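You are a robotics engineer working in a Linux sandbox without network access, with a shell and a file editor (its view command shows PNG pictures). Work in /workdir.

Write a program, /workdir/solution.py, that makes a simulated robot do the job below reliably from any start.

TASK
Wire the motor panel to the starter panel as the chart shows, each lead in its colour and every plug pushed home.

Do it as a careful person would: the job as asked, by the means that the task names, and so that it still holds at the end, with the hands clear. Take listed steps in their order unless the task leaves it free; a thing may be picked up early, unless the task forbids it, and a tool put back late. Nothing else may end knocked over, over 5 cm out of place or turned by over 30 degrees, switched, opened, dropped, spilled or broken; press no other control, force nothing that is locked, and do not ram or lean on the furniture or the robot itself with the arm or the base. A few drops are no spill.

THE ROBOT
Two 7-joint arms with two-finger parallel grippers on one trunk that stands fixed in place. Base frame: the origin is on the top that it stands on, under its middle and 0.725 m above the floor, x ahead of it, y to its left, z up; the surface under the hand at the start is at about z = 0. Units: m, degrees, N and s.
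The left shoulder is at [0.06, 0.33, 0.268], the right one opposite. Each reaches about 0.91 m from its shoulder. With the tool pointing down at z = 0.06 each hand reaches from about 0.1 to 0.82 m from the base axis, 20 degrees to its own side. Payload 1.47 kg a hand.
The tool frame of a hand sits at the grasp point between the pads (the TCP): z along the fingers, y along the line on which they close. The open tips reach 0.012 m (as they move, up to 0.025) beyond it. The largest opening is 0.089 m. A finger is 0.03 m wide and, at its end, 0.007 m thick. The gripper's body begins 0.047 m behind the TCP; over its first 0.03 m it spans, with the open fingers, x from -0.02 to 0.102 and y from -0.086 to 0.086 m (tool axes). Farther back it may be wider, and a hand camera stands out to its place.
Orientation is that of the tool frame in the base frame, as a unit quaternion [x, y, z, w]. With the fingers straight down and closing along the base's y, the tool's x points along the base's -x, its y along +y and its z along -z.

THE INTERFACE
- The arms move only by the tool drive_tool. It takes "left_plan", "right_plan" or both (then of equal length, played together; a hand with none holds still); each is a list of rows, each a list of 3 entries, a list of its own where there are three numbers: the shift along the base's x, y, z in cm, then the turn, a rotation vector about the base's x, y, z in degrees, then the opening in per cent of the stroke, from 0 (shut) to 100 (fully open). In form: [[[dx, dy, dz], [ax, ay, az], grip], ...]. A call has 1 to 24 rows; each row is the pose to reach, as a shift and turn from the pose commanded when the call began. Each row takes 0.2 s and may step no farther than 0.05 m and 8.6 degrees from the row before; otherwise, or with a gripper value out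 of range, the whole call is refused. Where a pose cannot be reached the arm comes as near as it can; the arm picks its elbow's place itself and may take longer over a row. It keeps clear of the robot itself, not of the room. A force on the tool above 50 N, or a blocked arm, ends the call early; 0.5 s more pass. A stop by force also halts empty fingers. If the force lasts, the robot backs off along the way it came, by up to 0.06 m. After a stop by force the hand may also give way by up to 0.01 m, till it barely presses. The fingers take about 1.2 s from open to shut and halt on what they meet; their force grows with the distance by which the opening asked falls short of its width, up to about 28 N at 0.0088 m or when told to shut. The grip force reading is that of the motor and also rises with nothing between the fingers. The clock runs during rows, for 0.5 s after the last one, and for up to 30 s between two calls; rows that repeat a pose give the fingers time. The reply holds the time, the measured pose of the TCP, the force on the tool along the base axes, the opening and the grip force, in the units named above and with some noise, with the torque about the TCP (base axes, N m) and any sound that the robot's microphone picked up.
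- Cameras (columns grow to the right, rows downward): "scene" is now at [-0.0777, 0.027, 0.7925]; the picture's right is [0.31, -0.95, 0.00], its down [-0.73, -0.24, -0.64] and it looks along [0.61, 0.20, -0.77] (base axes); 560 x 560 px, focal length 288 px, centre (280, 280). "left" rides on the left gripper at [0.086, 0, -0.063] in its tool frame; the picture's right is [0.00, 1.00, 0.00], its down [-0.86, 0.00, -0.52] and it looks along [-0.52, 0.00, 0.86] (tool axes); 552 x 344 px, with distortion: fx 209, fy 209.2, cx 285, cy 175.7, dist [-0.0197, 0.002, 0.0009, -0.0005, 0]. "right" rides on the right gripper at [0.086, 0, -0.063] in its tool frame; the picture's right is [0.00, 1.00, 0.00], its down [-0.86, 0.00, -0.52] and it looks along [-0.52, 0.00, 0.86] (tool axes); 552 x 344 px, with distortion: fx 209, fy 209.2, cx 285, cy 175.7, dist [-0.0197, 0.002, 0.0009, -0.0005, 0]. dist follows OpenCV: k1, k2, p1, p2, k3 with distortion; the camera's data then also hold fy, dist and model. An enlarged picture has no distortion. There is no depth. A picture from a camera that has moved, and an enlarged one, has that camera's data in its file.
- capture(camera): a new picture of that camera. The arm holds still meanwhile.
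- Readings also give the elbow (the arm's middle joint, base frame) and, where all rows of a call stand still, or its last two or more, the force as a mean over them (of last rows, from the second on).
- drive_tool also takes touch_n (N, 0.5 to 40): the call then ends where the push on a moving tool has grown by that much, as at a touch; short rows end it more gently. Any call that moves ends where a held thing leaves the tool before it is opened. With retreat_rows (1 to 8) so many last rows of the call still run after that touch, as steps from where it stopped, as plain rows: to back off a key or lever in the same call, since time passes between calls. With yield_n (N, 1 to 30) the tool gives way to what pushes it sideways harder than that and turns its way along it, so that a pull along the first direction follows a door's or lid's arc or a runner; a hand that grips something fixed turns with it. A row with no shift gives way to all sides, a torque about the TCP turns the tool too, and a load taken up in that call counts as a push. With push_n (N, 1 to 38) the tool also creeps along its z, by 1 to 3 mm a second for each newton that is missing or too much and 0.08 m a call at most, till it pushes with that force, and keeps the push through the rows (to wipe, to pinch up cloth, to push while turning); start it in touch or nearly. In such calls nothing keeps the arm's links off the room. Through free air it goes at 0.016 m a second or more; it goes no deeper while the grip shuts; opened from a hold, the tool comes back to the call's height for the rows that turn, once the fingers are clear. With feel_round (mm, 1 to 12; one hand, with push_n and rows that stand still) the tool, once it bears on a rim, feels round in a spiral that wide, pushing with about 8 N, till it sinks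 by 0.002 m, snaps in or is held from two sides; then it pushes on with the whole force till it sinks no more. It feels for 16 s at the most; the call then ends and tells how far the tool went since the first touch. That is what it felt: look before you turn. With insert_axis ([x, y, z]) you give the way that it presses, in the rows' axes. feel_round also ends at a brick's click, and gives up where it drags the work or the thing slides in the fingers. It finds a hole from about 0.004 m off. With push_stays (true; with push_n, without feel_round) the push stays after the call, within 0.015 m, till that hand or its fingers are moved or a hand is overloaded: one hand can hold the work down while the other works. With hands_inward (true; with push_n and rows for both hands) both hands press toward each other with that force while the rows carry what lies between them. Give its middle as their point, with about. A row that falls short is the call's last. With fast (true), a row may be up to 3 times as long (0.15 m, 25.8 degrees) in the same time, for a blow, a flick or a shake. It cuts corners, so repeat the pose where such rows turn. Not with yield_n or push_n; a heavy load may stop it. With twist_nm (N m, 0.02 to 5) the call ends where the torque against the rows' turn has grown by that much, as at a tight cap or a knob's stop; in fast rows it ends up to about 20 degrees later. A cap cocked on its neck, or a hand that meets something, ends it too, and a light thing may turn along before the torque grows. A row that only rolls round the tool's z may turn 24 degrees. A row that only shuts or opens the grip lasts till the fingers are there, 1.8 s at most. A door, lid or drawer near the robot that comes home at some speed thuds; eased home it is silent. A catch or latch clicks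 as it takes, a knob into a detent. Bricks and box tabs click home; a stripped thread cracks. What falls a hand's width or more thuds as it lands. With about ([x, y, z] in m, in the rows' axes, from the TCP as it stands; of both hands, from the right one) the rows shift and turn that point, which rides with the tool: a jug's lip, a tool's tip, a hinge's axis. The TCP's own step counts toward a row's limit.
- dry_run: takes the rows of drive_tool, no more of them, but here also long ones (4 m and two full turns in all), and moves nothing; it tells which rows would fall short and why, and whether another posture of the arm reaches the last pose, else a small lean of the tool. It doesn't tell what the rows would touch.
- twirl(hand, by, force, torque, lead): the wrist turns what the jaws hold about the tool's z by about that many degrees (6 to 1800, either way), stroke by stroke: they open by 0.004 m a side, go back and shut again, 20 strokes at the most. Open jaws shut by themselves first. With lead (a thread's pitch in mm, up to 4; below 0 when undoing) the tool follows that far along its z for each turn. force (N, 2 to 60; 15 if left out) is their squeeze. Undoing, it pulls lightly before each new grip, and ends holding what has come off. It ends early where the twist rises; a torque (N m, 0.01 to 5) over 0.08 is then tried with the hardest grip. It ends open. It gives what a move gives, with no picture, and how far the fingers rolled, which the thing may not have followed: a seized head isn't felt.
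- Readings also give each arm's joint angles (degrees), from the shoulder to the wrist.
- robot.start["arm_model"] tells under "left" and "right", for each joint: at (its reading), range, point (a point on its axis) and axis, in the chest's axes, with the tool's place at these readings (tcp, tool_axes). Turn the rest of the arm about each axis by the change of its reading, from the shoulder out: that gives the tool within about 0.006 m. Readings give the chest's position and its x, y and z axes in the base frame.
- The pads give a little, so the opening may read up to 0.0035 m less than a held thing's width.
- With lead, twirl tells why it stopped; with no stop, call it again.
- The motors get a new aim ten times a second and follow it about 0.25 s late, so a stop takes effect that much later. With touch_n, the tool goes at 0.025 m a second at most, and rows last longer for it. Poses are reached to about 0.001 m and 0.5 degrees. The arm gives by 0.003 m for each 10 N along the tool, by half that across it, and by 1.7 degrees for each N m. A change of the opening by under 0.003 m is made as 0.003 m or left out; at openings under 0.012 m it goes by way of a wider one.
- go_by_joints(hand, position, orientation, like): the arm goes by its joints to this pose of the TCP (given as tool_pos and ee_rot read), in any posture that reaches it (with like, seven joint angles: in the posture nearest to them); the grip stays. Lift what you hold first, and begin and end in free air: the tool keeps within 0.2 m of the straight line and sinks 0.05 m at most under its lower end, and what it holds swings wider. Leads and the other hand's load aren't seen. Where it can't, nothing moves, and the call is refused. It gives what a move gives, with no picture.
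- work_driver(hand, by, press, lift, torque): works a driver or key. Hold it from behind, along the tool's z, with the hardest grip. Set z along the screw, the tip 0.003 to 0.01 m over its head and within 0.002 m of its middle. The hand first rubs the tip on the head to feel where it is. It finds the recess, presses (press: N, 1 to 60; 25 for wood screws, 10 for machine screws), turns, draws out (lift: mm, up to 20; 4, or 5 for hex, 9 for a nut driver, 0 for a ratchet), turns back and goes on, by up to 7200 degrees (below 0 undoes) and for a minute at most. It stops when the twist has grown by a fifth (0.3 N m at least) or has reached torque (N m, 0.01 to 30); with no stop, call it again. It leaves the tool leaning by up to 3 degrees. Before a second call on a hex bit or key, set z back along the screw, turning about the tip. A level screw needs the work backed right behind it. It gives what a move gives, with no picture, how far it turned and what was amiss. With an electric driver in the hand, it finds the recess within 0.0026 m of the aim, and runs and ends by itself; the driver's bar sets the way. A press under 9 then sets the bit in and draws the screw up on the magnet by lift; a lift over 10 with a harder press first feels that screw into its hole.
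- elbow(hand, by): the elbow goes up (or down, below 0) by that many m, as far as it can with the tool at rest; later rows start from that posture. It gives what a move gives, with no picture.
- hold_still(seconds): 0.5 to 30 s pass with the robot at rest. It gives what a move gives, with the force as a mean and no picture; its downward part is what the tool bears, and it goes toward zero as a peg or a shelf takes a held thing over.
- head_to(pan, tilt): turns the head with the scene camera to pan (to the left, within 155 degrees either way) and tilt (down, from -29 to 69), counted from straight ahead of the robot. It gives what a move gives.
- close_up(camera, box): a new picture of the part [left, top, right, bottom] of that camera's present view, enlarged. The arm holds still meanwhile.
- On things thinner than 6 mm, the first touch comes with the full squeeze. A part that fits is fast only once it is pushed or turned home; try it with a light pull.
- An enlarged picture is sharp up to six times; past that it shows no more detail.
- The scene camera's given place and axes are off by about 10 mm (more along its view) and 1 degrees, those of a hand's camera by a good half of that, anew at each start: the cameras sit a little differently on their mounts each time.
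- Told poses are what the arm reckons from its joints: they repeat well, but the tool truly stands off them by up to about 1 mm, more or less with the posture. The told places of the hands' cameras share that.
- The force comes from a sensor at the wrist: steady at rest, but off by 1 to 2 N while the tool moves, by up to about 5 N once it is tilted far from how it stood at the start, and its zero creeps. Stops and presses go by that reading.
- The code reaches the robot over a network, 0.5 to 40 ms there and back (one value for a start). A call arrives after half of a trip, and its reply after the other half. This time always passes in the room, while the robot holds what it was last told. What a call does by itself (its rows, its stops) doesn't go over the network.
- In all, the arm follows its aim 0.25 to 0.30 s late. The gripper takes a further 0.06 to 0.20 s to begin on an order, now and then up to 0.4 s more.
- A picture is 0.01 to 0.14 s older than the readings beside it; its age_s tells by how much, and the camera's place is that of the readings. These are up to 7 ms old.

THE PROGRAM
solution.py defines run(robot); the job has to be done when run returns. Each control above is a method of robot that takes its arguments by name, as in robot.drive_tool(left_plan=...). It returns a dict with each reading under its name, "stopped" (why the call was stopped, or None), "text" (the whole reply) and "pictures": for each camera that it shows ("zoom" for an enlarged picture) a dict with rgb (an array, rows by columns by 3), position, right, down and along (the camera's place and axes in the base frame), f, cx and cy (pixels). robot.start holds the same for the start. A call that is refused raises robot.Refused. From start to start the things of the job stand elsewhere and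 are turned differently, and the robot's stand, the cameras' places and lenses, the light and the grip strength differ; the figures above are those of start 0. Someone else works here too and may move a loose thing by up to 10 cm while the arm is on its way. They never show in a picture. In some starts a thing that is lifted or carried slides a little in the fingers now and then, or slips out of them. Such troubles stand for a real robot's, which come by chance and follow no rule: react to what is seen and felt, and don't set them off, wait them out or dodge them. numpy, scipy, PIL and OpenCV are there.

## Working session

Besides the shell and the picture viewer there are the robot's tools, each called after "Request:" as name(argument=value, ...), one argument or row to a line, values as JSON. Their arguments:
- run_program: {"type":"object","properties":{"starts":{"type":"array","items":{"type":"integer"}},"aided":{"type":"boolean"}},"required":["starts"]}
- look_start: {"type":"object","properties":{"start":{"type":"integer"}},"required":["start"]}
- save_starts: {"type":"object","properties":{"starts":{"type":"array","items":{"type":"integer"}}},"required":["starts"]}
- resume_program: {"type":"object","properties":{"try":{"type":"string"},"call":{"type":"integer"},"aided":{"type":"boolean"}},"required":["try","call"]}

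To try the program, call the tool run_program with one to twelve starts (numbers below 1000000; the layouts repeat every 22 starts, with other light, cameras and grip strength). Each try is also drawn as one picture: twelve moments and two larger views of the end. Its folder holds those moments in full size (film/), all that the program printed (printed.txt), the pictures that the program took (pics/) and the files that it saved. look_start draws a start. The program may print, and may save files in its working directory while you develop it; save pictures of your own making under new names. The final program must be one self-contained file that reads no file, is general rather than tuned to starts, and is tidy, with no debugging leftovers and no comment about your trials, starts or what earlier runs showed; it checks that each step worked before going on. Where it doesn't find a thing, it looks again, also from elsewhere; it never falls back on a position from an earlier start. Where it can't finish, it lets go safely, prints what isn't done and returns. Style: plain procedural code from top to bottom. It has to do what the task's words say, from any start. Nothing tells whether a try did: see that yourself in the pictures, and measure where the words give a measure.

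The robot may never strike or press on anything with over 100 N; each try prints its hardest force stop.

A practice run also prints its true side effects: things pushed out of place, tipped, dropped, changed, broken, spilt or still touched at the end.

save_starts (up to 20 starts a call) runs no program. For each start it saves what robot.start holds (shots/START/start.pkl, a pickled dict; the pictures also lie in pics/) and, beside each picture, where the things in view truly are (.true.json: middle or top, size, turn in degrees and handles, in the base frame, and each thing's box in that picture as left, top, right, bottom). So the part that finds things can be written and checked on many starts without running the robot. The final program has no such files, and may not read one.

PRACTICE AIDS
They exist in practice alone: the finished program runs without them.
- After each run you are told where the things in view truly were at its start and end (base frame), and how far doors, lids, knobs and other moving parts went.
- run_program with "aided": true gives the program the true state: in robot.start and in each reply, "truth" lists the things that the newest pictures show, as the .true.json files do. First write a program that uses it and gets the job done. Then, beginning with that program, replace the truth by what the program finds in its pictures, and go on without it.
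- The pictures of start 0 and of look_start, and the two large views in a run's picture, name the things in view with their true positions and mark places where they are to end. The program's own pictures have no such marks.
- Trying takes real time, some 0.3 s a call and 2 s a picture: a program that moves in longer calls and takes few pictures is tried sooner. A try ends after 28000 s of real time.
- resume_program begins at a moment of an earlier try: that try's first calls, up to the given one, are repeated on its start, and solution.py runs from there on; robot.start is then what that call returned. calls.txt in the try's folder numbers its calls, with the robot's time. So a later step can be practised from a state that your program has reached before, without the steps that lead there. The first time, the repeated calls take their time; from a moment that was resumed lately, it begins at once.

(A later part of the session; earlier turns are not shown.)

```bash
cd /workdir; cat src/p6*
```

```text
# ---------------------------------------------------------------- what lies where

def empty_sockets(job, colour):
    return [n for n in job['wiring'][colour] if n not in job['seated']]


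def open_leads(job):
    return [colour for colour in COLOURS if empty_sockets(job, colour)]


def look_down(job, place, pitch, box):
    """The hand's camera, taken to this place and looking down."""
    angles = least_lean(place - attitude((0, pitch, 10)).apply(CAMERA_IN_TOOL), 0, pitch)
    position = place - attitude(angles).apply(CAMERA_IN_TOOL)
    if abs(job['now']['left_joint angles'][2]) > 60 or not move(job, position, angles, OPEN):
        log('! posture', job['now']['left_joint angles'][2])
        free = np.array([np.clip(tool_at(job)[0], 0.4, 0.6), 0.25, 0.33])
        move(job, free, opening=OPEN)
        go_by_joints(job, free, (0, 0, 0))
        move(job, position, angles)
    return camera(look(job, box), job['mount'])


def view_table(job, x, out, z):
    """A view of the table from above x, so far out from the panels and so high."""
    y = job['sockets'][:, 1].mean() + out
    cam = look_down(job, np.array([x, y, z]), -16, (105, 0, 465, 224))
    middle = [x + z * cam['axes'][2, 0] / 2, y - 0.01, PLUG_Z]
    return table_view(cam, job['panels'], middle, 0.6 * z, 0.53 * z, 0.0026 * z)


def in_socket(job, view, plug):
    """Whether a plug in a table view is one that sits in a socket, and is only seen against the table."""
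    eye = view['from']
    behind = eye + (job['sockets'][list(job['wiring'][plug['colour']])] + [0, 0.025, 0] - eye) * eye[2] / (eye[2] - SOCKET_Z)
    return in_footprint(behind, plug['at'], 0, 0.08, 0.034)


def survey(job, colours, places, at_least):
    """Looks at the table from these places till the loose plugs of these leads are found; returns the views and the plugs."""
    views, found = [], {colour: [] for colour in colours}
    for place in places:
        views.append(view_table(job, *place))
        for colour in colours:
            seen = [plug for plug in find_plugs(views[-1], colour) if plug['score'] > 0.5 and not in_socket(job, views[-1], plug)]
            found[colour] = distinct(found[colour] + seen)[:len(empty_sockets(job, colour))]
        if len(views) >= at_least and all(plugs and plugs[0]['score'] > 0.7 for plugs in found.values()):
            break
    plugs = [dict(plug, **follow_cord(views, plug)) for plugs in found.values() for plug in plugs]
    return views, [plug for plug in plugs if plug['shows'][:HALF_CORD].mean() > 0.35 or plug['score'] > 0.8]


# ---------------------------------------------------------------- what to do next

def grip_point(plug):
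    return plug['at'] - GRIP_BACK * plug_axes(plug['yaw'])[0]


def handedness(plug):
    """A cord keeps its bend: 1 if it turns left on its way from this plug, -1 if it turns right."""
    return 1 if plug['headings'][HALF_CORD] > plug['headings'][0] else -1


def outline(plugs):
    """Points along these plugs and their halves of the cords."""
    lines = [[plug['at'] + np.outer(np.linspace(PLUG_REAR, PIN_TIP, 9), plug_axes(plug['yaw'])[0]), plug['cord'][:HALF_CORD + 1]]
             for plug in plugs]
    return np.vstack([[[9, 9, 0]], *(part for line in lines for part in line)])


def in_footprint(points, middle, yaw, length, width):
    """Whether any of these points lies in a box round a point of the table."""
    return bool((np.abs((points - middle) @ plug_axes(yaw).T) < [length / 2, width / 2]).all(1).any())


def room(job, point):
    """How far a point lies outside the arcs of the wired leads."""
    arcs = [arc for colour, arc in job['arcs'].items() if not empty_sockets(job, colour)]
    return min((-cv2.pointPolygonTest(arc, (1000 * point[:2]).tolist(), True) / 1000 for arc in arcs), default=1)


def clutter(views, plug):
    """How much lies where the fingers come down beside a plug, on its one side and on its other."""
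    sides = np.outer([-1, 1], np.linspace(0.0105, 0.02, 6)).ravel()
    points = grip_point(plug) + np.array(list(product(np.linspace(-0.016, 0.016, 17), sides))) @ plug_axes(plug['yaw'])
    return views_at(views, [view['solid'] for view in views], points).reshape(17, 2, 6).mean((0, 2))


def hits_panel(panel, points):
    along, out = ((points - panel[:3]) @ np.transpose(panel_axes(panel))).T
    return np.any((np.abs(along) < PANEL_HALF + 0.004) & (out < 0.004) & (out > -PANEL_DEPTH - 0.004) & (points[:, 2] < PANEL_TOP + 0.004))


def grip_pose(job, point, yaw, pitches=(0,)):
    """The hand's place and angles with its fingertips on a point of the table; None if the arm or the panels do not allow it."""
    hand = [*product(np.linspace(-0.03, 0.04, 5), np.linspace(-0.066, 0.066, 7), (-0.047, -0.085)),
            *product((0.07, 0.102), (-0.025, 0.025), (-0.047,)), *product((-0.02, 0.02), (-0.03, 0.03), (0,)),
            *((0.056 * np.cos(turn), 0.056 * np.sin(turn), -0.079) for turn in np.radians(range(0, 360, 10)))]
    for pitch in pitches:
        angles = ((np.degrees(yaw) + 265) % 360 - 265, pitch, 0)
        turn = attitude(angles)
        position = point * [1, 1, 0] - turn.apply([0.011 * np.sign(pitch), 0, FINGER_TIP])
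        body = position + turn.apply(hand)
        if (all(in_reach(position - back * turn.apply(UP), turn) for back in (0, 0.12)) and body[:, 2].min() > 0.006
                and not any(hits_panel(panel, body) for panel in job['panels'])):
            return position, angles
    return None


def common_trouble(job, point):
    """What counts against a grip at a point: wired cords close by, and grips that failed there."""
    return 12 * ramp(ROOM - room(job, point), 0, 0.02) + 3 * sum(np.linalg.norm(point - miss) < 0.012 for miss in job['misses'])


def plug_trouble(job, views, plugs, plug):
    """How hard a plug is to take: 0 if it lies free."""
    point = grip_point(plug)
    if grip_pose(job, point, plug['yaw']) is None:
        return 50
    crowded = any(in_footprint(outline([other])[1:8], point, plug['yaw'], 0.04, 0.049) for other in plugs if other is not plug)
    return common_trouble(job, point) + 10 * clutter(views, plug).mean() + 6 * crowded + 12 * ramp(-plug['score'], -0.74, -0.62)


def pinches(job, others, plug):
    """Places on a plug's cord where it could be pinched, each with how hard that is; the cord's middle is best."""
    for n in range(7, HALF_CORD + 3, 2):
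        point = plug['cord'][[n - 2, n, n, n + 2]].mean(0)
        yaw = plug['headings'][n - 1:n + 3].mean() + handedness(plug) * np.pi / 2
        pose = grip_pose(job, point, yaw, sorted(range(-50, 51, 5), key=abs))
        if pose and room(job, point) > 0.012 and plug['shows'][n - 1:n + 2].mean() > 0.4:
            crowded = 8 * in_footprint(others, point, yaw, 0.036, 0.025) + 2 * in_footprint(others, point, yaw, 0.04, 0.04)
            awkward = 2 * np.log1p(abs(n - HALF_CORD) / 4) + abs(pose[1][1]) / 20 + 3 * ramp(point[1] - job['strip'], 0.11, 0.16)
            yield common_trouble(job, point) + crowded + awkward, n, {'point': point, 'pose': pose}


def span(steps):
    """How far a plug's middle lies from a pinch so many steps along its cord, when that is pulled."""
    return CORD_STEP * (0.93 * steps + 3.6)


def towed(point, length, path):
    """Where a plug ends that is towed along a path on a cord of this length."""
    for pull in ndimage.zoom(path, (8, 1), order=1, mode='nearest'):
        point = pull + (point - pull) * min(1, length / np.linalg.norm(point - pull))
    return point


def drags(job, plugs, plug):
    """Ways to drag a plug into the strip by its cord, with their costs: the pinch goes round the plug till it is in line, then
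    straight on. Other leads should not be crossed, and the lead's other plug must not come near the table's edge."""
    others = outline([other for other in plugs if other['colour'] != plug['colour']])
    twins = [other['at'] for other in plugs if other['colour'] == plug['colour'] and other is not plug]
    in_easy_reach = job['sockets'][[3, 11], 0]
    places = {np.clip(plug['at'][0] + shift, *in_easy_reach) for shift in (-0.1, -0.05, 0, 0.05, 0.1)}
    for (trouble, n, pinch), x, out in product(pinches(job, others, plug), places, (-0.012, 0.012)):
        place = np.array([x, job['strip'] + out, PLUG_Z])
        if np.linalg.norm(place - plug['at']) < 0.025:
            continue
        slack, way = pinch['point'] - plug['at'], unit(place - plug['at'])
        swing = np.arctan2(np.cross(slack, way)[2], slack @ way)
        turns = np.r_[np.linspace(0, swing, 2 + int(abs(swing) / 0.5)), swing]
        path = plug['at'] + Rot.from_rotvec(np.outer(turns, UP)).apply(slack)
        path[-1] = place + (span(n) - 0.012 * abs(way[0])) * way
        ends = np.array([place, *(towed(twin, span(2 * HALF_CORD - n), path) for twin in twins)])
        gaps = np.linalg.norm(np.linspace([plug['at'], *twins], ends, 12)[2:, :, None] - others, axis=3).min((1, 2))
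        trouble += 2 * abs(swing) + 5 * ramp(-way[0], 0.9, 0.97) + 2 * (out > 0) + 3 * (gaps.min() < 0.015) + 2 * ramp(-gaps[-1], -0.07, -0.03)
        trouble += 40 * ramp(ends[:, 1].max() - job['strip'], 0.02, 0.06) + 40 * any(room(job, point) < 0.012 for point in path)
        yield trouble, dict(pinch, colour=plug['colour'], path=path, turns=turns)


def landing_places(job, plugs, colour):
    """Places in the strip for the hanging end of a lead that is in its starter socket, each with how unfit it is."""
    others = outline([other for other in plugs if other['colour'] != colour])
    for back in np.arange(0.13, 0.245, 0.01):
        place = np.array([job['sockets'][job['wiring'][colour][1], 0] - back, job['strip'], PLUG_Z])
        if job['sockets'][0, 0] + 0.06 < place[0] < job['sockets'][13, 0] - 0.17:
            crowded = ramp(0.065 - np.linalg.norm(others - place - [GRIP_BACK, 0, 0], axis=1).min(), 0, 0.05)
            tried = sum(np.linalg.norm(place - miss) < 0.015 for miss in job['misses'])
            yield 4 * crowded + 10 * abs(back - 0.21) + tried, place


def cheapest(choices):
    return min(choices, key=lambda choice: choice[0], default=(np.inf, None))


def ways_forward(job, views, plugs, colour):
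    """The steps that would advance a lead, each with its cost."""
    own, empty = [plug for plug in plugs if plug['colour'] == colour], empty_sockets(job, colour)
    starter = job['wiring'][colour][1]
    cost, landing = cheapest(landing_places(job, plugs, colour))
    if len(empty) == 1:
        seated, = set(job['wiring'][colour]) - set(empty)
        missed_by = own[0]['at'][1] - landing[1] if own and own[0]['score'] > 0.7 else 0.02
        again = (6 + 2 * job['unplugged'].count(colour),
                 {'unplug': seated, 'colour': colour, 'socket': starter, 'landing': landing, 'missed by': missed_by})
        return [(plug_trouble(job, views, plugs, plug), {'plug': plug, 'colour': colour, 'socket': empty[0]}) for plug in own] + [again]
    under = any(lies_under(views, plug, other) for plug in own for other in plugs if other['colour'] != colour)
    cost += 3.5 * under + 40 * (job['arcs'][colour][:, 1].max() / 1000 - job['strip'] + 0.09)
    ways = []
    for plug in own:
        base = cost + 3 * abs(plug['at'][0] - job['sockets'][4, 0])
        ways.append((base + plug_trouble(job, views, plugs, plug) + 1.5 * (handedness(plug) < 0) - 4 * (job['dragged'][-1:] == [colour]),
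                     {'plug': plug, 'colour': colour, 'socket': starter, 'landing': landing}))
        trouble, step = cheapest(drags(job, plugs, plug))
        ways.append((base + 3 + trouble + 2 * job['dragged'].count(colour), step))
    return ways


def next_step(job):
    """Looks at the table and chooses what to do, finishing a begun lead first; None if nothing can be done."""
    near, far = job['sockets'][[0, 13], 0]
    begun = [colour for colour in open_leads(job) if len(empty_sockets(job, colour)) == 1 and job['unplugged'].count(colour) < 4][:1]
    wide = sorted([(near + 0.01, 0.166, 0.47), (far - 0.07, 0.166, 0.47)], key=lambda place: abs(place[0] - tool_at(job)[0]))
    close = [((near + far) / 2, 0.17, 0.33), (far + 0.01, 0.13, 0.32), (near - 0.06, 0.08, 0.33)]
    searches = [(open_leads(job), wide + close, 2, 11), (open_leads(job), close + wide, 5, 35)]
    if begun:
        searches.insert(0, (begun, [(job['sockets'][job['wiring'][begun[0]][1], 0] - 0.18, 0.17, 0.36)], 1, 1.5))
    for colours, places, at_least, limit in searches:
        views, plugs = survey(job, colours, places, at_least)
        ways = [way for colour in begun or colours for way in ways_forward(job, views, plugs, colour)]
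        log('survey', len(views), *('\n      %s %s yaw %.0f s%.2f/%.2f t%.1f' % (p['colour'], p['at'][:2].round(3), np.degrees(p['yaw']), p['score'], p['shows'][:HALF_CORD].mean(), plug_trouble(job, views, plugs, p)) for p in plugs))
        log('   plan', [(round(c, 1), 'UN' if 'unplug' in s else s['colour'].upper() if 'plug' in s else s['colour']) for c, s in sorted(ways, key=lambda w: w[0]) if s][:14])
        cost, step = cheapest(ways)
        if cost < limit:
            return step
    return None
```

```bash
cd /workdir; cat src/p7*
```

```text
# ---------------------------------------------------------------- handling leads

def holds_plug(job):
    return 0.0105 < job['now']['left_gripper_width'] < 0.0152


def holds_anything(job):
    return job['opening'] == SHUT and job['now']['left_gripper_width'] > 0.0012


def let_go(job):
    """Opens the fingers a little and draws the hand up."""
    set_opening(job, AJAR)
    move(job, tool_at(job) - 0.025 * attitude(job['angles']).apply(UP), touch_n=8)
    reach_to(job, np.r_[tool_at(job)[:2], max(CARRY_Z, tool_at(job)[2])], job['angles'][0])


def come_down(job, position, angles):
    """Brings the hand down along its fingers to a pose, or till it touches; tells whether it got near."""
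    axis = attitude(angles).apply(UP)
    guarded = 0.07 if room(job, position) < ROOM else 0.024
    if move(job, position - 0.072 * axis, angles) and (guarded > 0.05 or move(job, position - guarded * axis)):
        move(job, position, touch_n=4)
    return np.linalg.norm(tool_at(job) - position) < 0.008


def sight_plug(job, plug):
    """Looks closely at a plug from just behind it; returns it as it shows there, or None."""
    position, angles = grip_pose(job, grip_point(plug), plug['yaw'])
    if not move(job, position + attitude(angles).apply([-0.02, 0, FINGER_TIP - CARRY_Z]), angles, AJAR):
        return None
    view = table_view(camera(look(job, (170, 48, 400, 192)), job['mount']), job['panels'], plug['at'], 0.065, 0.065, 0.0006)
    near = [seen for seen in find_plugs(view, plug['colour'], np.degrees(plug['yaw']) + np.arange(-20, 21, 10))
            if np.linalg.norm(seen['at'] - plug['at']) < 0.015 and seen['score'] > 0.62]
    log('   near', [(p['at'][:2].round(4), round(np.degrees(p['yaw']), 1), round(p['score'], 2), clutter([view], p).round(2)) for p in near])
    return dict(near[0], clutter=clutter([view], near[0])) if near else None


def pull_aside(job, plug):
    """Takes a crowded plug by its pin, where there is room for a finger, and draws it toward its freer side."""
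    along, across = plug_axes(plug['yaw'])
    aside = across * np.sign(plug['clutter'][0] - plug['clutter'][1])
    pose = grip_pose(job, plug['at'] + 0.029 * along + 0.0075 * aside, plug['yaw'])
    log('! aside')
    if pose and (plug['at'] + 0.04 * aside)[1] < job['strip'] + 0.05 and come_down(job, pose[0] + 0.002 * UP, job['angles']):
        set_opening(job, SHUT)
        move(job, tool_at(job) + 0.035 * aside + 0.002 * UP, touch_n=8)


def take_plug(job, plug):
    """Looks closely at a plug and grips it, above any cord beside it; tells whether it is held. Notes how deep in the fingers it sits."""
    seen = sight_plug(job, plug)
    if not seen:
        return False
    angles, cluttered = job['angles'] + [np.degrees(np.arcsin(np.sin(seen['yaw'] - plug['yaw']))), 0, 0], seen['clutter'].max() > 0.06
    for approach, height in zip((come_down, move), (0.005, 0.007) if cluttered else (0.0018, 0.006)):
        position = np.r_[grip_point(seen)[:2], FINGER_TIP + height]
        if not approach(job, position, angles) or tool_at(job)[2] > position[2] + 0.0045:
            break
        set_opening(job, SHUT)
        if holds_plug(job) and not (cluttered and job['now']['left_gripper_width'] > 0.0138):
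            job['depth'] = tool_at(job)[2] - PLUG_Z
            return True
        set_opening(job, AJAR)
    if cluttered:
        pull_aside(job, seen)
    let_go(job)
    return False


def take_cord(job, pinch):
    """Pinches a cord that lies on the table or hangs just over its edge; tells whether it is held."""
    position, angles = pinch['pose']
    axis = attitude(angles).apply(UP)
    if move(job, position - 0.14 * axis, angles, NARROW) and come_down(job, position - 0.001 * UP, angles):
        if not job['now']['stopped']:
            move(job, position - 0.02 * UP, touch_n=3)
        set_opening(job, SHUT)
        if holds_anything(job) and job['now']['left_gripper_width'] < 0.006:
            return True
    let_go(job)
    return False


def drag(job, step):
    """Takes a lead by its cord and drags it along a path, with the fingers just above the other leads."""
    job['misses'].append(step['point'])
    if not take_cord(job, step):
        return
    job['dragged'].append(step['colour'])
    yaw, pitch, _ = job['angles']
    lifted = tool_at(job) * [1, 1, 0] - step['point'] + (step['pose'][0][2] + 0.03) * UP
    for point, turn in zip(step['path'], step['turns']):
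        move(job, point + lifted, least_lean(point + lifted, np.clip(yaw + np.degrees(turn), -255, 70), pitch))
    move(job, tool_at(job) - 0.025 * UP, touch_n=3)
    let_go(job)


def hang_lead(job, over):
    """Lifts the held lead till it hangs free over a point of the table, and lets it come to rest; tells whether it is still held."""
    (x, y, _), yaw = tool_at(job), job['angles'][0]
    taut = np.array([x, y, HANG_Z - 0.195])
    clear = np.array([min(x, job['sockets'][13, 0]), min(y, over[1]), HANG_Z])
    there = np.r_[over[:2], HANG_Z]
    if not (reach_to(job, np.r_[x, y, max(0.1, tool_at(job)[2])], yaw) and holds_anything(job) and reach_to(job, taut, yaw)
            and glide(job, [taut + 0.1 * UP, clear], least_lean(clear, yaw)) and holds_anything(job)
            and glide(job, [there], least_lean(there, 15)) and holds_anything(job)):
        return False
    note(job, job['robot'].hold_still(seconds=16))
    look(job, (165, 0, 405, 150))
    return holds_anything(job)


def put_down(job, place, yaw):
    """Lets go of what may be held just over this place, high enough that a plug which has turned in the fingers does not kink its cord."""
    if holds_anything(job):
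        reach_to(job, np.r_[tool_at(job)[:2], max(CARRY_Z, tool_at(job)[2])], job['angles'][0])
        reach_to(job, np.r_[place[:2], CARRY_Z], yaw)
        move(job, np.r_[place[:2], FINGER_TIP + 0.03], touch_n=2)
    let_go(job)


# ---------------------------------------------------------------- plugging in

def way_out(job, socket):
    return panel_axes(job['panels'][socket // 7])[1]


def socket_pose(job, socket, out):
    """The hand's place and angles that hold a plug in line with a socket, the fingers so far out from the panel."""
    return job['sockets'][socket] + out * way_out(job, socket) + job['depth'] * UP, (np.degrees(job['panels'][socket // 7][3]), 0, 0)


def grip_at_socket(job, socket, out):
    """Shuts the fingers so far in front of a socket, coming from above unless they are at it; tells whether they hold anything."""
    job['depth'] = FINGER_TIP + 0.0018 - PLUG_Z
    position, angles = socket_pose(job, socket, out)
    if job['opening'] == SHUT:
        set_opening(job, AJAR)
        move(job, position, angles, touch_n=8)
    elif not (move(job, np.r_[position[:2], CARRY_Z], angles, AJAR) and come_down(job, position, angles)):
        return False
    set_opening(job, SHUT)
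    return holds_anything(job)


def find_hole(job, socket):
    """Feels for a socket's hole with the held plug's pin, and sets the hand straight again; tells whether the pin is in."""
    out = way_out(job, socket)
    before, angles = socket_pose(job, socket, BEFORE_SOCKET)
    for width in (4, 9):
        move(job, before, angles, touch_n=8)
        if not holds_plug(job):
            break
        look(job, (205, 215, 365, 315))
        nudge(job, (0, 0, 0), 3, push_n=12, insert_axis=(-out).tolist(), feel_round=width)
        if 'snap' in job['sounds']:
            return True
        if 'sank' in str(job['now']['stopped']) and -out @ job['now'].get('the left tool went since the first touch', out) > 0.0053:
            pin = np.array([-GRIP_BACK - BODY_FRONT - 0.008, 0, job['depth']])
            move(job, tool_at(job) + Rot.from_quat(job['now']['left_ee_rot']).apply(pin) - attitude(angles).apply(pin), angles)
            return True
        log('! no hole')
        move(job, tool_at(job) + 0.025 * out, angles)
    return False


def push(job, socket):
    """Pushes along a socket's axis, harder step by step, then eases off; tells whether the plug has snapped home.

    The arm bends aside under a push, which would jam the pin, so each step shifts the hand to take off the side load."""
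    out, slant, aside = way_out(job, socket), np.zeros(3), np.zeros(3)
    for force in PUSHES:
        if 'snap' in job['sounds'] or not nudge(job, GIVE * force * slant, 5, push_n=force, insert_axis=(-out).tolist()):
            break
        aside += GIVE * force * slant
        slant = (force_on_tool(job) - (force_on_tool(job) @ out) * out) / force
    nudge(job, 1.5 * GIVE * force_on_tool(job) - aside, 2)
    for _ in range(3):
        if np.linalg.norm(force_on_tool(job)) > 3:
            nudge(job, GIVE * force_on_tool(job), 2)
    return heard(job, 'snap')


def pull_out(job, socket, out):
    """Grips the plug in a socket and draws it out; tells whether it is held."""
    if not (grip_at_socket(job, socket, out) and holds_plug(job)):
        let_go(job)
        return False
    move(job, tool_at(job) + 0.03 * way_out(job, socket))
    if heard(job, 'pop') or holds_plug(job):
        job['seated'].discard(socket)
    return holds_plug(job)


def insert(job, socket):
    """Puts the held plug into a socket and lets go once it has snapped home; tells whether it has."""
    heard(job, 'snap')
    above, angles = socket_pose(job, socket, BEFORE_SOCKET + 0.006)
    move(job, above + 0.02 * UP, angles)
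    for _ in range(2):
        if not find_hole(job, socket):
            break
        if push(job, socket) or (log('! by neck') or grip_at_socket(job, socket, BY_NECK) and push(job, socket)):
            job['seated'].add(socket)
            let_go(job)
            return True
        log('! pull out')
        if not pull_out(job, socket, HALF_HOME):
            break
    return False


def wire(job, step):
    """Takes a plug, from the table or out of a socket, and plugs it in; a first plug's lead is laid out on the way."""
    socket, colour = step['socket'], step['colour']
    if 'unplug' in step:
        job['unplugged'].append(colour)
        job['lands at'][colour][1] = np.clip(job['lands at'][colour][1] + np.clip(0.5 * step['missed by'], -0.025, 0.025), 0.015, 0.085)
        if not pull_out(job, step['unplug'], HOME):
            check_socket(job, step['unplug'])
            return
        move(job, tool_at(job) + [0, 0.05, 0.08])
    elif not take_plug(job, step['plug']):
        job['misses'].append(grip_point(step['plug']))
        return
    elif 'landing' in step:
        job['lands at'][colour] = np.array(LANDS_AT[handedness(step['plug'])])
    front, angles = socket_pose(job, socket, BEFORE_SOCKET + 0.016)
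    front[2] = CARRY_Z
    if 'landing' in step:
        job['misses'].append(step['landing'])
        over = step['landing'] * [1, 1, 0] - job['lands at'][colour]
        bend = np.array([step['landing'][0] + 0.22, over[1], 0.26])
        fallback = (step['landing'] + [0.22, -0.02, 0], 55)
        log('! lay', 15, handedness(step['plug']) if 'plug' in step else 0, job['lands at'][colour][:2].round(3))
        arrived = hang_lead(job, over) and glide(job, [over + 0.38 * UP, bend], least_lean(bend, 15)) and move(job, front, angles)
    else:
        fallback = (grip_point(step['plug']), job['angles'][0])
        arrived = move(job, np.r_[tool_at(job)[:2], CARRY_Z]) and move(job, front, angles)
    if not (arrived and holds_plug(job) and insert(job, socket)):
        log('! not inserted')
        job['misses'].append(fallback[0])
        put_down(job, *fallback)


def check_socket(job, socket):
    """Feels whether a socket still has its plug, and pushes that plug home again."""
    log('! check', socket)
    if grip_at_socket(job, socket, HALF_HOME) and holds_plug(job):
        push(job, socket)
    elif job['opening'] == SHUT and not holds_anything(job):
        job['seated'].discard(socket)
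    let_go(job)


def run(robot):
    job = {'robot': robot, 'now': robot.start, 'opening': OPEN, 'angles': np.zeros(3), 'mount': np.zeros(6), 'sounds': set(),
           'seated': set(), 'misses': [], 'unplugged': [], 'dragged': [], 'lands at': {}}
    if not restore(job):
        park_right_hand(robot)
        if not (find_panels(job) and measure_panels(job) and read_wiring(job)):
            print('Nothing is wired: the panels or the chart could not be made out.')
            return
    for _ in range(STEPS):
        keep(job)
        step = next_step(job) if open_leads(job) else None
        if step is None:
            break
        log('STEP', {k: (v['colour'], v['at'][:2].round(3), round(np.degrees(v['yaw']))) if k == 'plug' else v[1][:2] if k == 'pose' else v[-1][:2].round(3) if k == 'path' else round(np.degrees(v[-1])) if k == 'turns' else v[:2].round(3) if isinstance(v, np.ndarray) else v for k, v in step.items() if (k != 'colour' or 'plug' not in step)})
        (wire if 'socket' in step else drag)(job, step)
        if heard(job, 'pop'):
            for socket in sorted(job['seated']):
                check_socket(job, socket)
    keep(job)
    reach_to(job, np.r_[tool_at(job)[0], 0.2, 0.3], 0)
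    print('Not wired: ' + ', '.join(open_leads(job)) + '.' if open_leads(job) else 'All seven leads are wired.')
    print('seated', len(job['seated']), job['now']['clock'])
```

```bash
cd /workdir/tmp; cat st.sh; ls ../runs | grep 026; ./st.sh 026 28 38 39 43 33 41 29 44 26 45 46 47 | cut -c1-400
```

```text
#!/bin/bash
cd /workdir; r=$1; shift
for s in "$@"; do python tmp/steps.py ${r}_start$s; done | sed -E 's/ ! proud \[[^]]*\]/ V/g; s/! posture/P/g; s/socket /s/; s/landing /L/; s/,buried / b/; s/colour //; s/([0-9]\.[0-9]{3})[0-9]+/\1/g; s/(\.[0-9]{3})[0-9]+/\1/g; s/! press /p/g; s/! second push/2nd/g; s/! lay/lay/; s/ +/ /g' | cut -c1-200
026_start26
026_start28
026_start29
026_start33
026_start38
026_start39
026_start41
026_start43
026_start44
026_start45
026_start46
026_start47
== 026_start28
1 L29 t32 green,.412,.18 ,22,s7,L.35,.3 lay 15 1 [-0.02 0.037] f S
2 L59 t99 green,.338,.267,-78,s0 f S
3 L95 t134 blue,.632,.156,9,s8,L.374,.3 lay 15 1 [-0.02 0.037] f S
4 L127 t204 blue,.407,.311,-90,s3 f S
5 L166 t248 grey,.297,.226,7,s11,L.426,.3 lay 15 1 [-0.02 0.037] f ! no hole f ! no hole ! not inserted
6 L211 t346 red,.724,.161,0,s10,L.392,.3 lay 15 1 [-0.02 0.037] f ! by neck S
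7 L271 t444 un 10,red,s10,L.392,.3,missed by -.016 POP lay 15 0 [-0.02 0.029] f S
8 L304 t516 red,.422,.313,-85,s2 f S
9 L338 t554 grey,.628,.196,9,s11,L.496,.3 lay 15 1 [-0.02 0.037] f S
10 L371 t624 grey,.521,.321,-92,s4 f S
11 L400 t660 point .531,.372,pose -94.0,0,brown,path .598,.466,turns -6 t
12 L423 t689 brown,.591,.272,-20,s13,L.524,.3 lay 15 1 [-0.02 0.037] f S |sv5
13 L466 t776 un 13,brown,s13,L.544,.3,missed by .02 POP lay 15 0 [-0.02 0.047] f S
14 L500 t847 brown,.577,.295,-88,s6 f S
15 L530 t886 point .226,.341,pose -105.749,20,yellow,path .532,.386,turns -37 t
16 L553 t920 yellow,.357,.276,-56,s9,L.408,.3 lay 15 -1 [0.02 0.07] f S P -119.3
17 L596 t1000 un 9,yellow,s9,L.448,.3,missed by -.025 POP lay 15 0 [0.02 0.057] f ! by neck ! pull out ! not inserted
18 L648 t1101 yellow,.465,.297,-110,s9,L.468,.3 lay 15 -1 [0.02 0.07] f S
19 L687 t1177 yellow,.448,.288,-85,s1 f S P -115.4 |sv5
20 L724 t1234 point .794,.424,pose -61.999,-10,black,path .493,.39 ,turns 56
21 L745 t1264 black,.682,.348,97,s12,L.56,.3 lay 15 -1 [0.02 0.07] ! not inserted P -91.2 |sv5
22 L783 t1343 black,.633,.19 ,-102,s12,L.49,.3 lay 15 1 [-0.02 0.037] f ! by neck S P -61.4
23 L837 t1441 black,.517,.306,-96,s5 f S
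== 026_start38
1 L29 t30 brown,.521,.19 ,-2,s13,L.495,.3 lay 15 1 [-0.02 0.037] f S
2 L78 t111 brown,.48 ,.304,-103,s6 f S
3 L116 t154 yellow,.121,.045,-11,s9,L.469,.3 lay 15 -1 [0.02 0.07] f S
4 L147 t224 yellow,.487,.283,-106,s1 f S
5 L180 t261 grey,.308,.227,-44,s11,L.487,.3 lay 15 1 [-0.02 0.037] f S
6 L214 t334 grey,.537,.27 ,-77,s4 f S
7 L245 t369 point .318,.311,pose -76.5,0,green,path .299,.472,turns -11 t
8 L270 t400 green,.407,.299,22,s7,L.331,.3 lay 15 1 [-0.02 0.037] f S
9 L302 t469 green,.335,.294,-87,s0 f S
10 L332 t504 point .71 ,.353,pose -96.999,0,red,path .676,.489,turns 12 t
11 L356 t536 red,.757,.306,10,s10,L.423,.3 lay 15 1 [-0.02 0.037] f S
12 L389 t607 red,.453,.314,-90,s2 f S
13 L417 t642 point .593,.378,pose -88.749,0,blue,path .574,.489,turns 6 t
14 L438 t671 blue,.547,.287,3,s8,L.355,.3 lay 15 1 [-0.02 0.037] f S
15 L468 t737 blue,.395,.274,-94,s3 f S
16 L494 t772 point .888,.308,pose -114.0,-35,black,path .531,.425,turns 58 t
17 L516 t806 black,.678,.282,42,s12,L.511,.3 lay 15 1 [-0.02 0.037] f S
18 L554 t883 un 12,black,s12,L.531,.3,missed by -.017 POP lay 15 0 [-0.02 0.028] f S
19 L587 t957 black,.543,.332,-98,s5 f S
== 026_start39
1 L29 t33 brown,.527,.206,13,s13,L.514,.3 lay 15 1 [-0.02 0.037] f S
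2 L62 t105 brown,.47 ,.291,-100,s6 f S
3 L98 t142 grey,.339,.165,-4,s11,L.485,.3 lay 15 1 [-0.02 0.037] f S
4 L129 t210 grey,.469,.313,-97,s4 f S
5 L162 t246 yellow,.129,.009,15,s9,L.467,.3 lay 15 -1 [0.02 0.07] f S
6 L194 t317 yellow,.478,.289,-119,s1 f S
7 L225 t353 point .388,.336,pose -87.999,0,green,path .375,.489,turns 4 t
8 L250 t384 green,.448,.302,7,s7,L.329,.3 lay 15 1 [-0.02 0.037] f S
9 L282 t453 green,.341,.312,-87,s0 f S
10 L311 t487 point .639,.355,pose -108.749,0,blue,path .627,.489,turns 4 t P 63.2
11 L338 t522 blue,.566,.302,-2,s8,L.353,.3 lay 15 -1 [0.02 0.07] f S
12 L371 t592 blue,.384,.308,-109,s3 f S
13 L399 t628 point .735,.328,pose -87.75,0,red,path .599,.474,turns 23 t
14 L421 t658 red,.736,.331,30,s10,L.421,.3 lay 15 1 [-0.02 0.037] f S
15 L454 t726 red,.438,.315,-90,s2 f S
16 L480 t761 point .838,.299,pose -94.5,-20,black,path .523,.418,turns 38 t
17 L501 t792 black,.677,.274,45,s12,L.53,.3 lay 15 1 [-0.02 0.037] f S
18 L537 t868 un 12,black,s12,L.55,.3 ,missed by -.021 POP lay 15 0 [-0.02 0.026] f S
19 L570 t938 black,.611,.347,-109,s5 f S
== 026_start43
1 L29 t30 green,.421,.146,-5,s7,L.37,.3 lay 15 1 [-0.02 0.037] f S
2 L62 t101 green,.414,.324,-96,s0 f S
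3 L98 t138 red,.72 ,.132,2,s10,L.392,.3 lay 15 1 [-0.02 0.037] f S
4 L129 t210 red,.384,.285,-100,s2 f S
5 L164 t249 point .5,.327,pose -85.75,0,brown,path .474,.489,turns 7 t
6 L191 t280 brown,.548,.305,5,s13,L.504,.3 lay 15 1 [-0.02 0.037] f S
7 L224 t354 brown,.517,.266,-78,s6 f S
8 L258 t392 point .28 ,.364,pose -89.75,5,grey,path .436,.473,turns -33 t
9 L284 t428 grey,.375,.273,-25,s11,L.456,.3 lay 15 1 [-0.02 0.037] f S
10 L327 t502 grey,.488,.309,-92,s4 f S
11 L356 t541 point .616,.357,pose -103.25,0,blue,path .626,.489,turns -3 t
12 L379 t571 blue,.558,.303,-5,s8,L.354,.3 lay 15 -1 [0.02 0.07] f S
13 L412 t640 blue,.358,.32 ,-90,s3 f S
14 L440 t675 point .209,.395,pose -98.499,20,yellow,path .542,.364,turns -55 t
15 L463 t710 yellow,.352,.287,-63,s9,L.408,.3 lay 15 -1 [0.02 0.07] f S
16 L504 t790 un 9,yellow,s9,L.428,.3,missed by -.050 POP lay 15 0 [0.02 0.045] f S
17 L544 t867 yellow,.448,.301,-110,s1 f S
18 L569 t905 point .803,.372,pose -91.5,-10,black,path .536,.431,turns 52 t
19 L590 t933 black,.705,.312,45,s12,L.48,.3 lay 15 1 [-0.02 0.037] f S P -119.3
20 L631 t1011 un 12,black,s12,L.52,.3 ,missed by -.031 POP lay 15 0 [-0.02 0.021] f S
21 L664 t1082 black,.533,.338,-98,s5 f S
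== 026_start33
1 L29 t33 brown,.524,.198,-3,s13,L.535,.301 lay 15 1 [-0.02 0.037] f S
2 L62 t107 brown,.49 ,.314,-103,s6 f S
3 L101 t148 grey,.338,.217,29,s11,L.517,.301 lay 15 1 [-0.02 0.037] f S |sv5
4 L151 t262 un 11,grey,s11,L.517,.301,missed by .02 POP lay 15 0 [-0.02 0.047] f S
5 L198 t345 grey,.509,.297,-85,s4 f S
6 L233 t388 point .437,.334,pose -81.749,0,green,path .417,.49 ,turns 6 t P -61.2
7 L264 t424 green,.511,.315,16,s7,L.331,.301 lay 15 1 [-0.02 0.037] f S P 61.7
8 L297 t497 green,.375,.337,-97,s0 f S
9 L329 t533 yellow,.123,.057,13,s9,L.389,.301 lay 15 -1 [0.02 0.07] f S
10 L362 t605 yellow,.4,.283,-100,s1 f S
11 L392 t641 point .642,.348,pose -107.5,0,blue,path .501,.474,turns 27 t
12 L416 t674 blue,.522,.278,20,s8,L.355,.301 lay 15 -1 [0.02 0.07] f S
13 L458 t753 blue,.376,.305,-102,s3 f S
14 L485 t792 red,.663,.28 ,38,s10,L.423,.301 lay 15 1 [-0.02 0.037] f S
15 L515 t858 red,.465,.32 ,-94,s2 f S
16 L543 t900 point .751,.351,pose -79.749,0,black,path .549,.443,turns 32 t
17 L564 t930 black,.724,.346,50,s12,L.491,.301 lay 15 1 [-0.02 0.037] f S
18 L602 t1009 un 12,black,s12,L.471,.301,missed by -.037 POP lay 15 0 [-0.02 0.018] f S
19 L635 t1079 black,.503,.331,-94,s5 f S
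== 026_start41
1 L29 t33 brown,.537,.14 ,5,s13,L.524,.299 lay 15 1 [-0.02 0.037] f S
2 L62 t106 brown,.524,.288,-87,s6 f S
3 L101 t146 grey,.326,.169,-13,s11,L.486,.299 lay 15 1 [-0.02 0.037] f S
4 L132 t213 grey,.455,.29 ,-93,s4 f S
5 L165 t251 green,.389,.187,4,s7,L.329,.299 lay 15 -1 [0.02 0.07] f S
6 L197 t319 green,.316,.235,-85,s0 f S
7 L229 t354 point .258,.401,pose -192.5,-10,yellow,path .485,.31 ,turns -69 t P -83.8
8 L261 t397 yellow,.326,.313,-71,s9,L.388,.299 lay 15 -1 [0.02 0.07] f S
9 L294 t466 yellow,.42 ,.303,-109,s1 f S
10 L323 t501 red,.748,.175,13,s10,L.422,.299 lay 15 1 [-0.02 0.037] f S
11 L358 t575 red,.413,.266,-84,s2 f S
12 L387 t612 point .763,.277,pose -129.250,-5,blue,path .637,.489,turns 41 t
13 L409 t645 blue,.676,.289,-2,s8,L.353,.299 lay 15 1 [-0.02 0.037] f S
14 L442 t714 blue,.301,.284,-97,s3 f S
15 L469 t751 point .697,.246,pose -61.0,0,black,path .539,.433,turns -1 t
16 L489 t777 black,.706,.317,45,s12,L.47 ,.299 lay 15 1 [-0.02 0.037] f S
17 L527 t852 un 12,black,s12,L.54 ,.299,missed by -.004 POP lay 15 0 [-0.02 0.035] f S
18 L565 t929 black,.535,.306,-87,s5 f S
== 026_start29
1 L29 t33 green,.43 ,.138,2,s7,L.371,.3 t lay 15 1 [-0.02 0.037] f S
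2 L59 t102 green,.411,.32 ,-90,s0 f S
3 L95 t139 red,.728,.148,2,s10,L.393,.3 lay 15 1 [-0.02 0.037] f S
4 L126 t213 red,.417,.321,-96,s2 f S
5 L161 t252 point .495,.352,pose -85.0,0,brown,path .459,.489,turns 10 t
6 L188 t283 brown,.431,.293,5,s13,L.495,.3 lay 15 -1 [0.02 0.07] f S P 124.4
7 L224 t360 brown,.507,.303,-83,s6 f S
8 L257 t400 point .588,.374,pose -99.749,0,blue,path .569,.489,turns 6 t
9 L283 t431 blue,.632,.301,7,s8,L.415,.3 lay 15 1 [-0.02 0.037] f S
10 L313 t500 blue,.449,.321,-92,s3 f S
11 L342 t535 point .833,.294,pose -92.0,-20,black,path .528,.421,turns 36 t
12 L366 t567 black,.678,.277,43,s12,L.511,.3 lay 15 1 [-0.02 0.037] f S
13 L406 t642 black,.452,.295,-97,s5 f S P -94.8
14 L439 t689 point .28 ,.359,pose -93.0,5,grey,path .419,.48 ,turns -31 t
15 L461 t720 grey,.369,.277,-18,s11,L.457,.3 lay 15 1 [-0.02 0.037] f S P 110.5
16 L497 t792 grey,.471,.312,-93,s4 f S
17 L521 t827 point .378,.37 ,pose -5.749,0,yellow,path .538,.335,turns -22 t |sv3
18 L541 t856 yellow,.409,.294,-71,s9,L.439,.3 NOTSEEN |sv3
19 L551 t875 yellow,.346,.282,-73,s9,L.439,.3 t ! aside
20 L571 t903 yellow,.335,.322,-80,s9,L.439,.3 lay 15 1 [-0.02 0.037] f S
21 L604 t973 yellow,.457,.331,-97,s1 f S
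== 026_start44
1 L29 t30 yellow,.246,.173,3,s9,L.407,.301 lay 15 1 [-0.02 0.037] f S
2 L59 t98 yellow,.411,.355,-111,s1 f S
3 L95 t138 red,.727,.14 ,-18,s10,L.471,.301 lay 15 1 [-0.02 0.037] f S
4 L127 t209 red,.48 ,.318,-90,s2 f S
5 L164 t250 blue,.625,.195,13,s8,L.343,.301 lay 15 1 [-0.02 0.037] f ! by neck S
6 L210 t340 blue,.356,.334,-73,s3 f ! by neck S
7 L257 t403 point .472,.352,pose -78.749,0,brown,path .471,.49 ,turns 0 t
8 L283 t433 brown,.42 ,.295,-3,s13,L.523,.301 lay 15 -1 [0.02 0.07] f S
9 L313 t502 brown,.578,.33 ,-93,s6 f S
10 L344 t540 grey,.336,.256,22,s11,L.455,.301 lay 15 -1 [0.02 0.07] f S
11 L386 t616 un 11,grey,s11,L.495,.301,missed by -.034 POP lay 15 0 [0.02 0.053] f S
12 L431 t702 grey,.504,.282,-105,s4 f S
13 L457 t740 point .367,.363,pose -103.5,0,green,path .304,.476,turns 7 t
14 L479 t768 green,.382,.293,23,s7,L.359,.301 lay 15 1 [-0.02 0.037] f S
15 L509 t832 green,.352,.285,-84,s0 f S
16 L536 t868 point .866,.318,pose -105.5,-25,black,path .523,.418,turns 51 t
17 L557 t902 black,.675,.275,45,s12,L.539,.301 lay 15 1 [-0.02 0.037] f S |sv5
18 L598 t990 un 12,black,s12,L.559,.301,missed by .02 POP lay 15 0 [-0.02 0.047] f ! by neck S
19 L652 t1092 black,.528,.308,-97,s5 f S
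== 026_start26
1 L29 t32 green,.413,.143,16,s7,L.379,.3 lay 15 1 [-0.02 0.037] f S
2 L59 t101 green,.403,.313,-94,s0 f S
3 L95 t138 red,.712,.18 ,-3,s10,L.401,.3 lay 15 1 [-0.02 0.037] f S
4 L127 t206 red,.424,.317,-98,s2 f S
5 L160 t243 point .5,.381,pose -94.0,0,brown,path .467,.49 ,turns 9 t
6 L188 t273 brown,.547,.311,10,s13,L.493,.3 lay 15 1 [-0.02 0.037] f S P 125.9
7 L224 t346 brown,.508,.296,-88,s6 f S
8 L256 t383 point .589,.332,pose -87.0,0,blue,path .564,.49 ,turns 7 t P -64.2
9 L285 t415 blue,.627,.301,4,s8,L.423,.3 lay 15 1 [-0.02 0.037] f S
10 L318 t486 blue,.432,.325,-97,s3 f S
11 L348 t522 point .77 ,.313,pose -77.249,-5,black,path .547,.443,turns 30 t
12 L373 t552 black,.709,.32 ,38,s12,L.509,.3 lay 15 1 [-0.02 0.037] f S
13 L415 t629 un 12,black,s12,L.469,.3,missed by -.039 POP lay 15 0 [-0.02 0.017] f S
14 L445 t697 black,.496,.333,-100,s5 f S
15 L473 t734 grey,.283,.213,11,s11,L.445,.3 lay 15 -1 [0.02 0.07] f ! by neck S
16 L526 t826 un 11,grey,s11,L.525,.3,missed by -.023 POP lay 15 0 [0.02 0.058] f S
17 L562 t902 grey,.533,.297,-110,s4 f S
18 L587 t939 point .328,.346,pose -35.999,0,yellow,path .508,.397,turns -20 t P -95.2
19 L609 t968 yellow,.406,.325,-58,s9,L.357,.3
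20 L629 t993 yellow,.383,.312,-58,s9,L.357,.3
21 L649 t1017 yellow,.331,.29 ,-57,s9,L.357,.3 t ! aside
22 L670 t1044 yellow,.346,.279,-40,s9,L.357,.3 lay 15 -1 [0.02 0.07] f S P 108.0
23 L709 t1123 yellow,.392,.297,-98,s1 f S
== 026_start45
1 L29 t32 green,.419,.207,15,s7,L.381,.3 lay 15 1 [-0.02 0.037] f S
2 L62 t104 green,.347,.31 ,-97,s0 f S
3 L100 t144 red,.729,.161,-7,s10,L.423,.3 lay 15 1 [-0.02 0.037] f S
4 L133 t215 red,.465,.32 ,-93,s2 f S
5 L168 t255 point .296,.396,pose -96.0,0,grey,path .449,.467,turns -33 t
6 L196 t292 grey,.403,.275,-20,s11,L.447,.3 lay 15 1 [-0.02 0.037] f S P 127.1
7 L232 t366 grey,.481,.312,-87,s4 f S
8 L263 t403 yellow,.404,.264,2,s9,L.399,.3 lay 15 1 [-0.02 0.037] f S
9 L296 t477 yellow,.447,.322,-93,s1 f S
10 L326 t514 point .56,.31,pose -88.0,0,blue,path .341,.456,turns 36 t
11 L351 t545 blue,.41 ,.272,27,s8,L.335,.3 lay 15 -1 [0.02 0.07] f S
12 L381 t610 blue,.326,.331,-94,s3 f S
13 L410 t647 brown,.533,.279,40,s13,L.526,.3 lay 15 1 [-0.02 0.037] f S |sv5
14 L451 t737 un 13,brown,s13,L.546,.3,missed by .02 POP lay 15 0 [-0.02 0.047] f S
15 L485 t806 brown,.582,.334,-103,s6 f S
16 L512 t844 point .85,.34,pose -97.75,-20,black,path .516,.406,turns 51 t
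17 L532 t875 black,.683,.278,48,s12,L.491,.3 lay 15 1 [-0.02 0.037] f S
18 L565 t948 black,.518,.319,-97,s5 f S
== 026_start46
1 L29 t32 green,.425,.13 ,5,s7,L.373,.302 lay 15 1 [-0.02 0.037] f S
2 L59 t102 green,.356,.325,-103,s0 f S
3 L96 t141 red,.73 ,.133,-8,s10,L.395,.302 lay 15 1 [-0.02 0.037] f S
4 L127 t211 red,.428,.326,-80,s2 f ! by neck S
5 L175 t271 yellow,.14 ,.044,-11,s9,L.371,.302 lay 15 -1 [0.02 0.07] f S
6 L219 t352 un 9,yellow,s9,L.371,.302,missed by -.081 POP lay 15 0 [0.02 0.045] f S
7 L249 t425 yellow,.389,.324,-90,s1 f S
8 L281 t463 blue,.637,.188,10,s8,L.397,.302 lay 15 1 [-0.02 0.037] f S
9 L311 t531 blue,.337,.292,-96,s3 f S
10 L340 t567 point .506,.338,pose -81.75,0,brown,path .475,.491,turns 9 t
11 L363 t594 brown,.576,.318,18,s13,L.527,.302 lay 15 1 [-0.02 0.037] f S
12 L396 t666 brown,.563,.312,-85,s6 f S
13 L424 t702 point .282,.331,pose -92.5,5,grey,path .425,.48 ,turns -29 t
14 L445 t733 grey,.372,.274,-20,s11,L.459,.302 lay 15 1 [-0.02 0.037] f S
15 L475 t800 grey,.503,.318,-94,s4 f S
16 L502 t838 point .904,.31 ,pose -11.0,-40,black,path .523,.415,turns 57 t
17 L523 t872 black,.679,.28 ,45,s12,L.493,.302 lay 15 1 [-0.02 0.037] f S
18 L560 t948 un 12,black,s12,L.543,.302,missed by -.037 POP lay 15 0 [-0.02 0.018] f S
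19 L598 t1027 black,.457,.295,-100,s5 f S
== 026_start47
1 L29 t34 green,.433,.145,-2,s7,L.36 ,.299 lay 15 1 [-0.02 0.037] f S
2 L59 t103 green,.311,.303,-100,s0 f S
3 L97 t143 yellow,.13 ,.097,-21,s9,L.388,.299 lay 15 -1 [0.02 0.07] f S
4 L130 t218 yellow,.404,.288,-100,s1 f S
5 L164 t256 red,.725,.158,25,s10,L.423,.299 lay 15 1 [-0.02 0.037] f S
6 L198 t330 red,.467,.283,-80,s2 f S
7 L231 t368 blue,.693,.154,2,s8,L.344,.299 lay 15 1 [-0.02 0.037] f S
8 L261 t435 blue,.383,.322,-98,s3 f S
9 L291 t472 point .596,.314,pose -115.999,0,brown,path .695,.444,turns -1 t
10 L315 t502 brown,.659,.25 ,-27,s13,L.525,.299 lay 15 1 [-0.02 0.037] f S
11 L348 t572 brown,.526,.293,-84,s6 f S
12 L375 t607 point .71 ,.258,pose -55.499,0,black,path .567,.455,turns 6 t
13 L396 t635 black,.727,.338,43,s12,L.491,.299 lay 15 1 [-0.02 0.037] f S
14 L429 t706 black,.509,.287,-83,s5 f S
15 L456 t742 point .248,.346,pose -73.25,15,grey,path .42 ,.479,turns -41 t P -65.0
16 L479 t773 grey,.375,.278,-20,s11,L.457,.299 lay 15 1 [-0.02 0.037] f S
17 L511 t839 grey,.495,.317,-96,s4 f S
```

```bash
cd /workdir/runs/026_start28; ls; ls film | head -30; ls pics | wc -l; cat printed.txt
```

```text
calls.txt
film
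film.png
job_00023.1.pkl
job_00097.4.pkl
job_00126.7.pkl
job_00203.1.pkl
job_00240.4.pkl
job_00337.0.pkl
job_00435.0.pkl
job_00514.4.pkl
job_00547.5.pkl
job_00622.0.pkl
job_00653.2.pkl
job_00681.2.pkl
job_00756.6.pkl
job_00846.1.pkl
job_00880.0.pkl
job_00910.0.pkl
job_00985.0.pkl
job_01094.4.pkl
job_01168.5.pkl
job_01207.3.pkl
job_01258.1.pkl
job_01312.6.pkl
job_01427.5.pkl
job_01474.6.pkl
log.txt
pics
printed.txt
solution.py
00_0s.png
01_41s.png
02_99s.png
03_143s.png
04_234s.png
05_333s.png
06_524s.png
07_744s.png
08_915s.png
09_1070s.png
10_1318s.png
11_1476s.png
242
All seven leads are wired.
seated 14 1476.1
```

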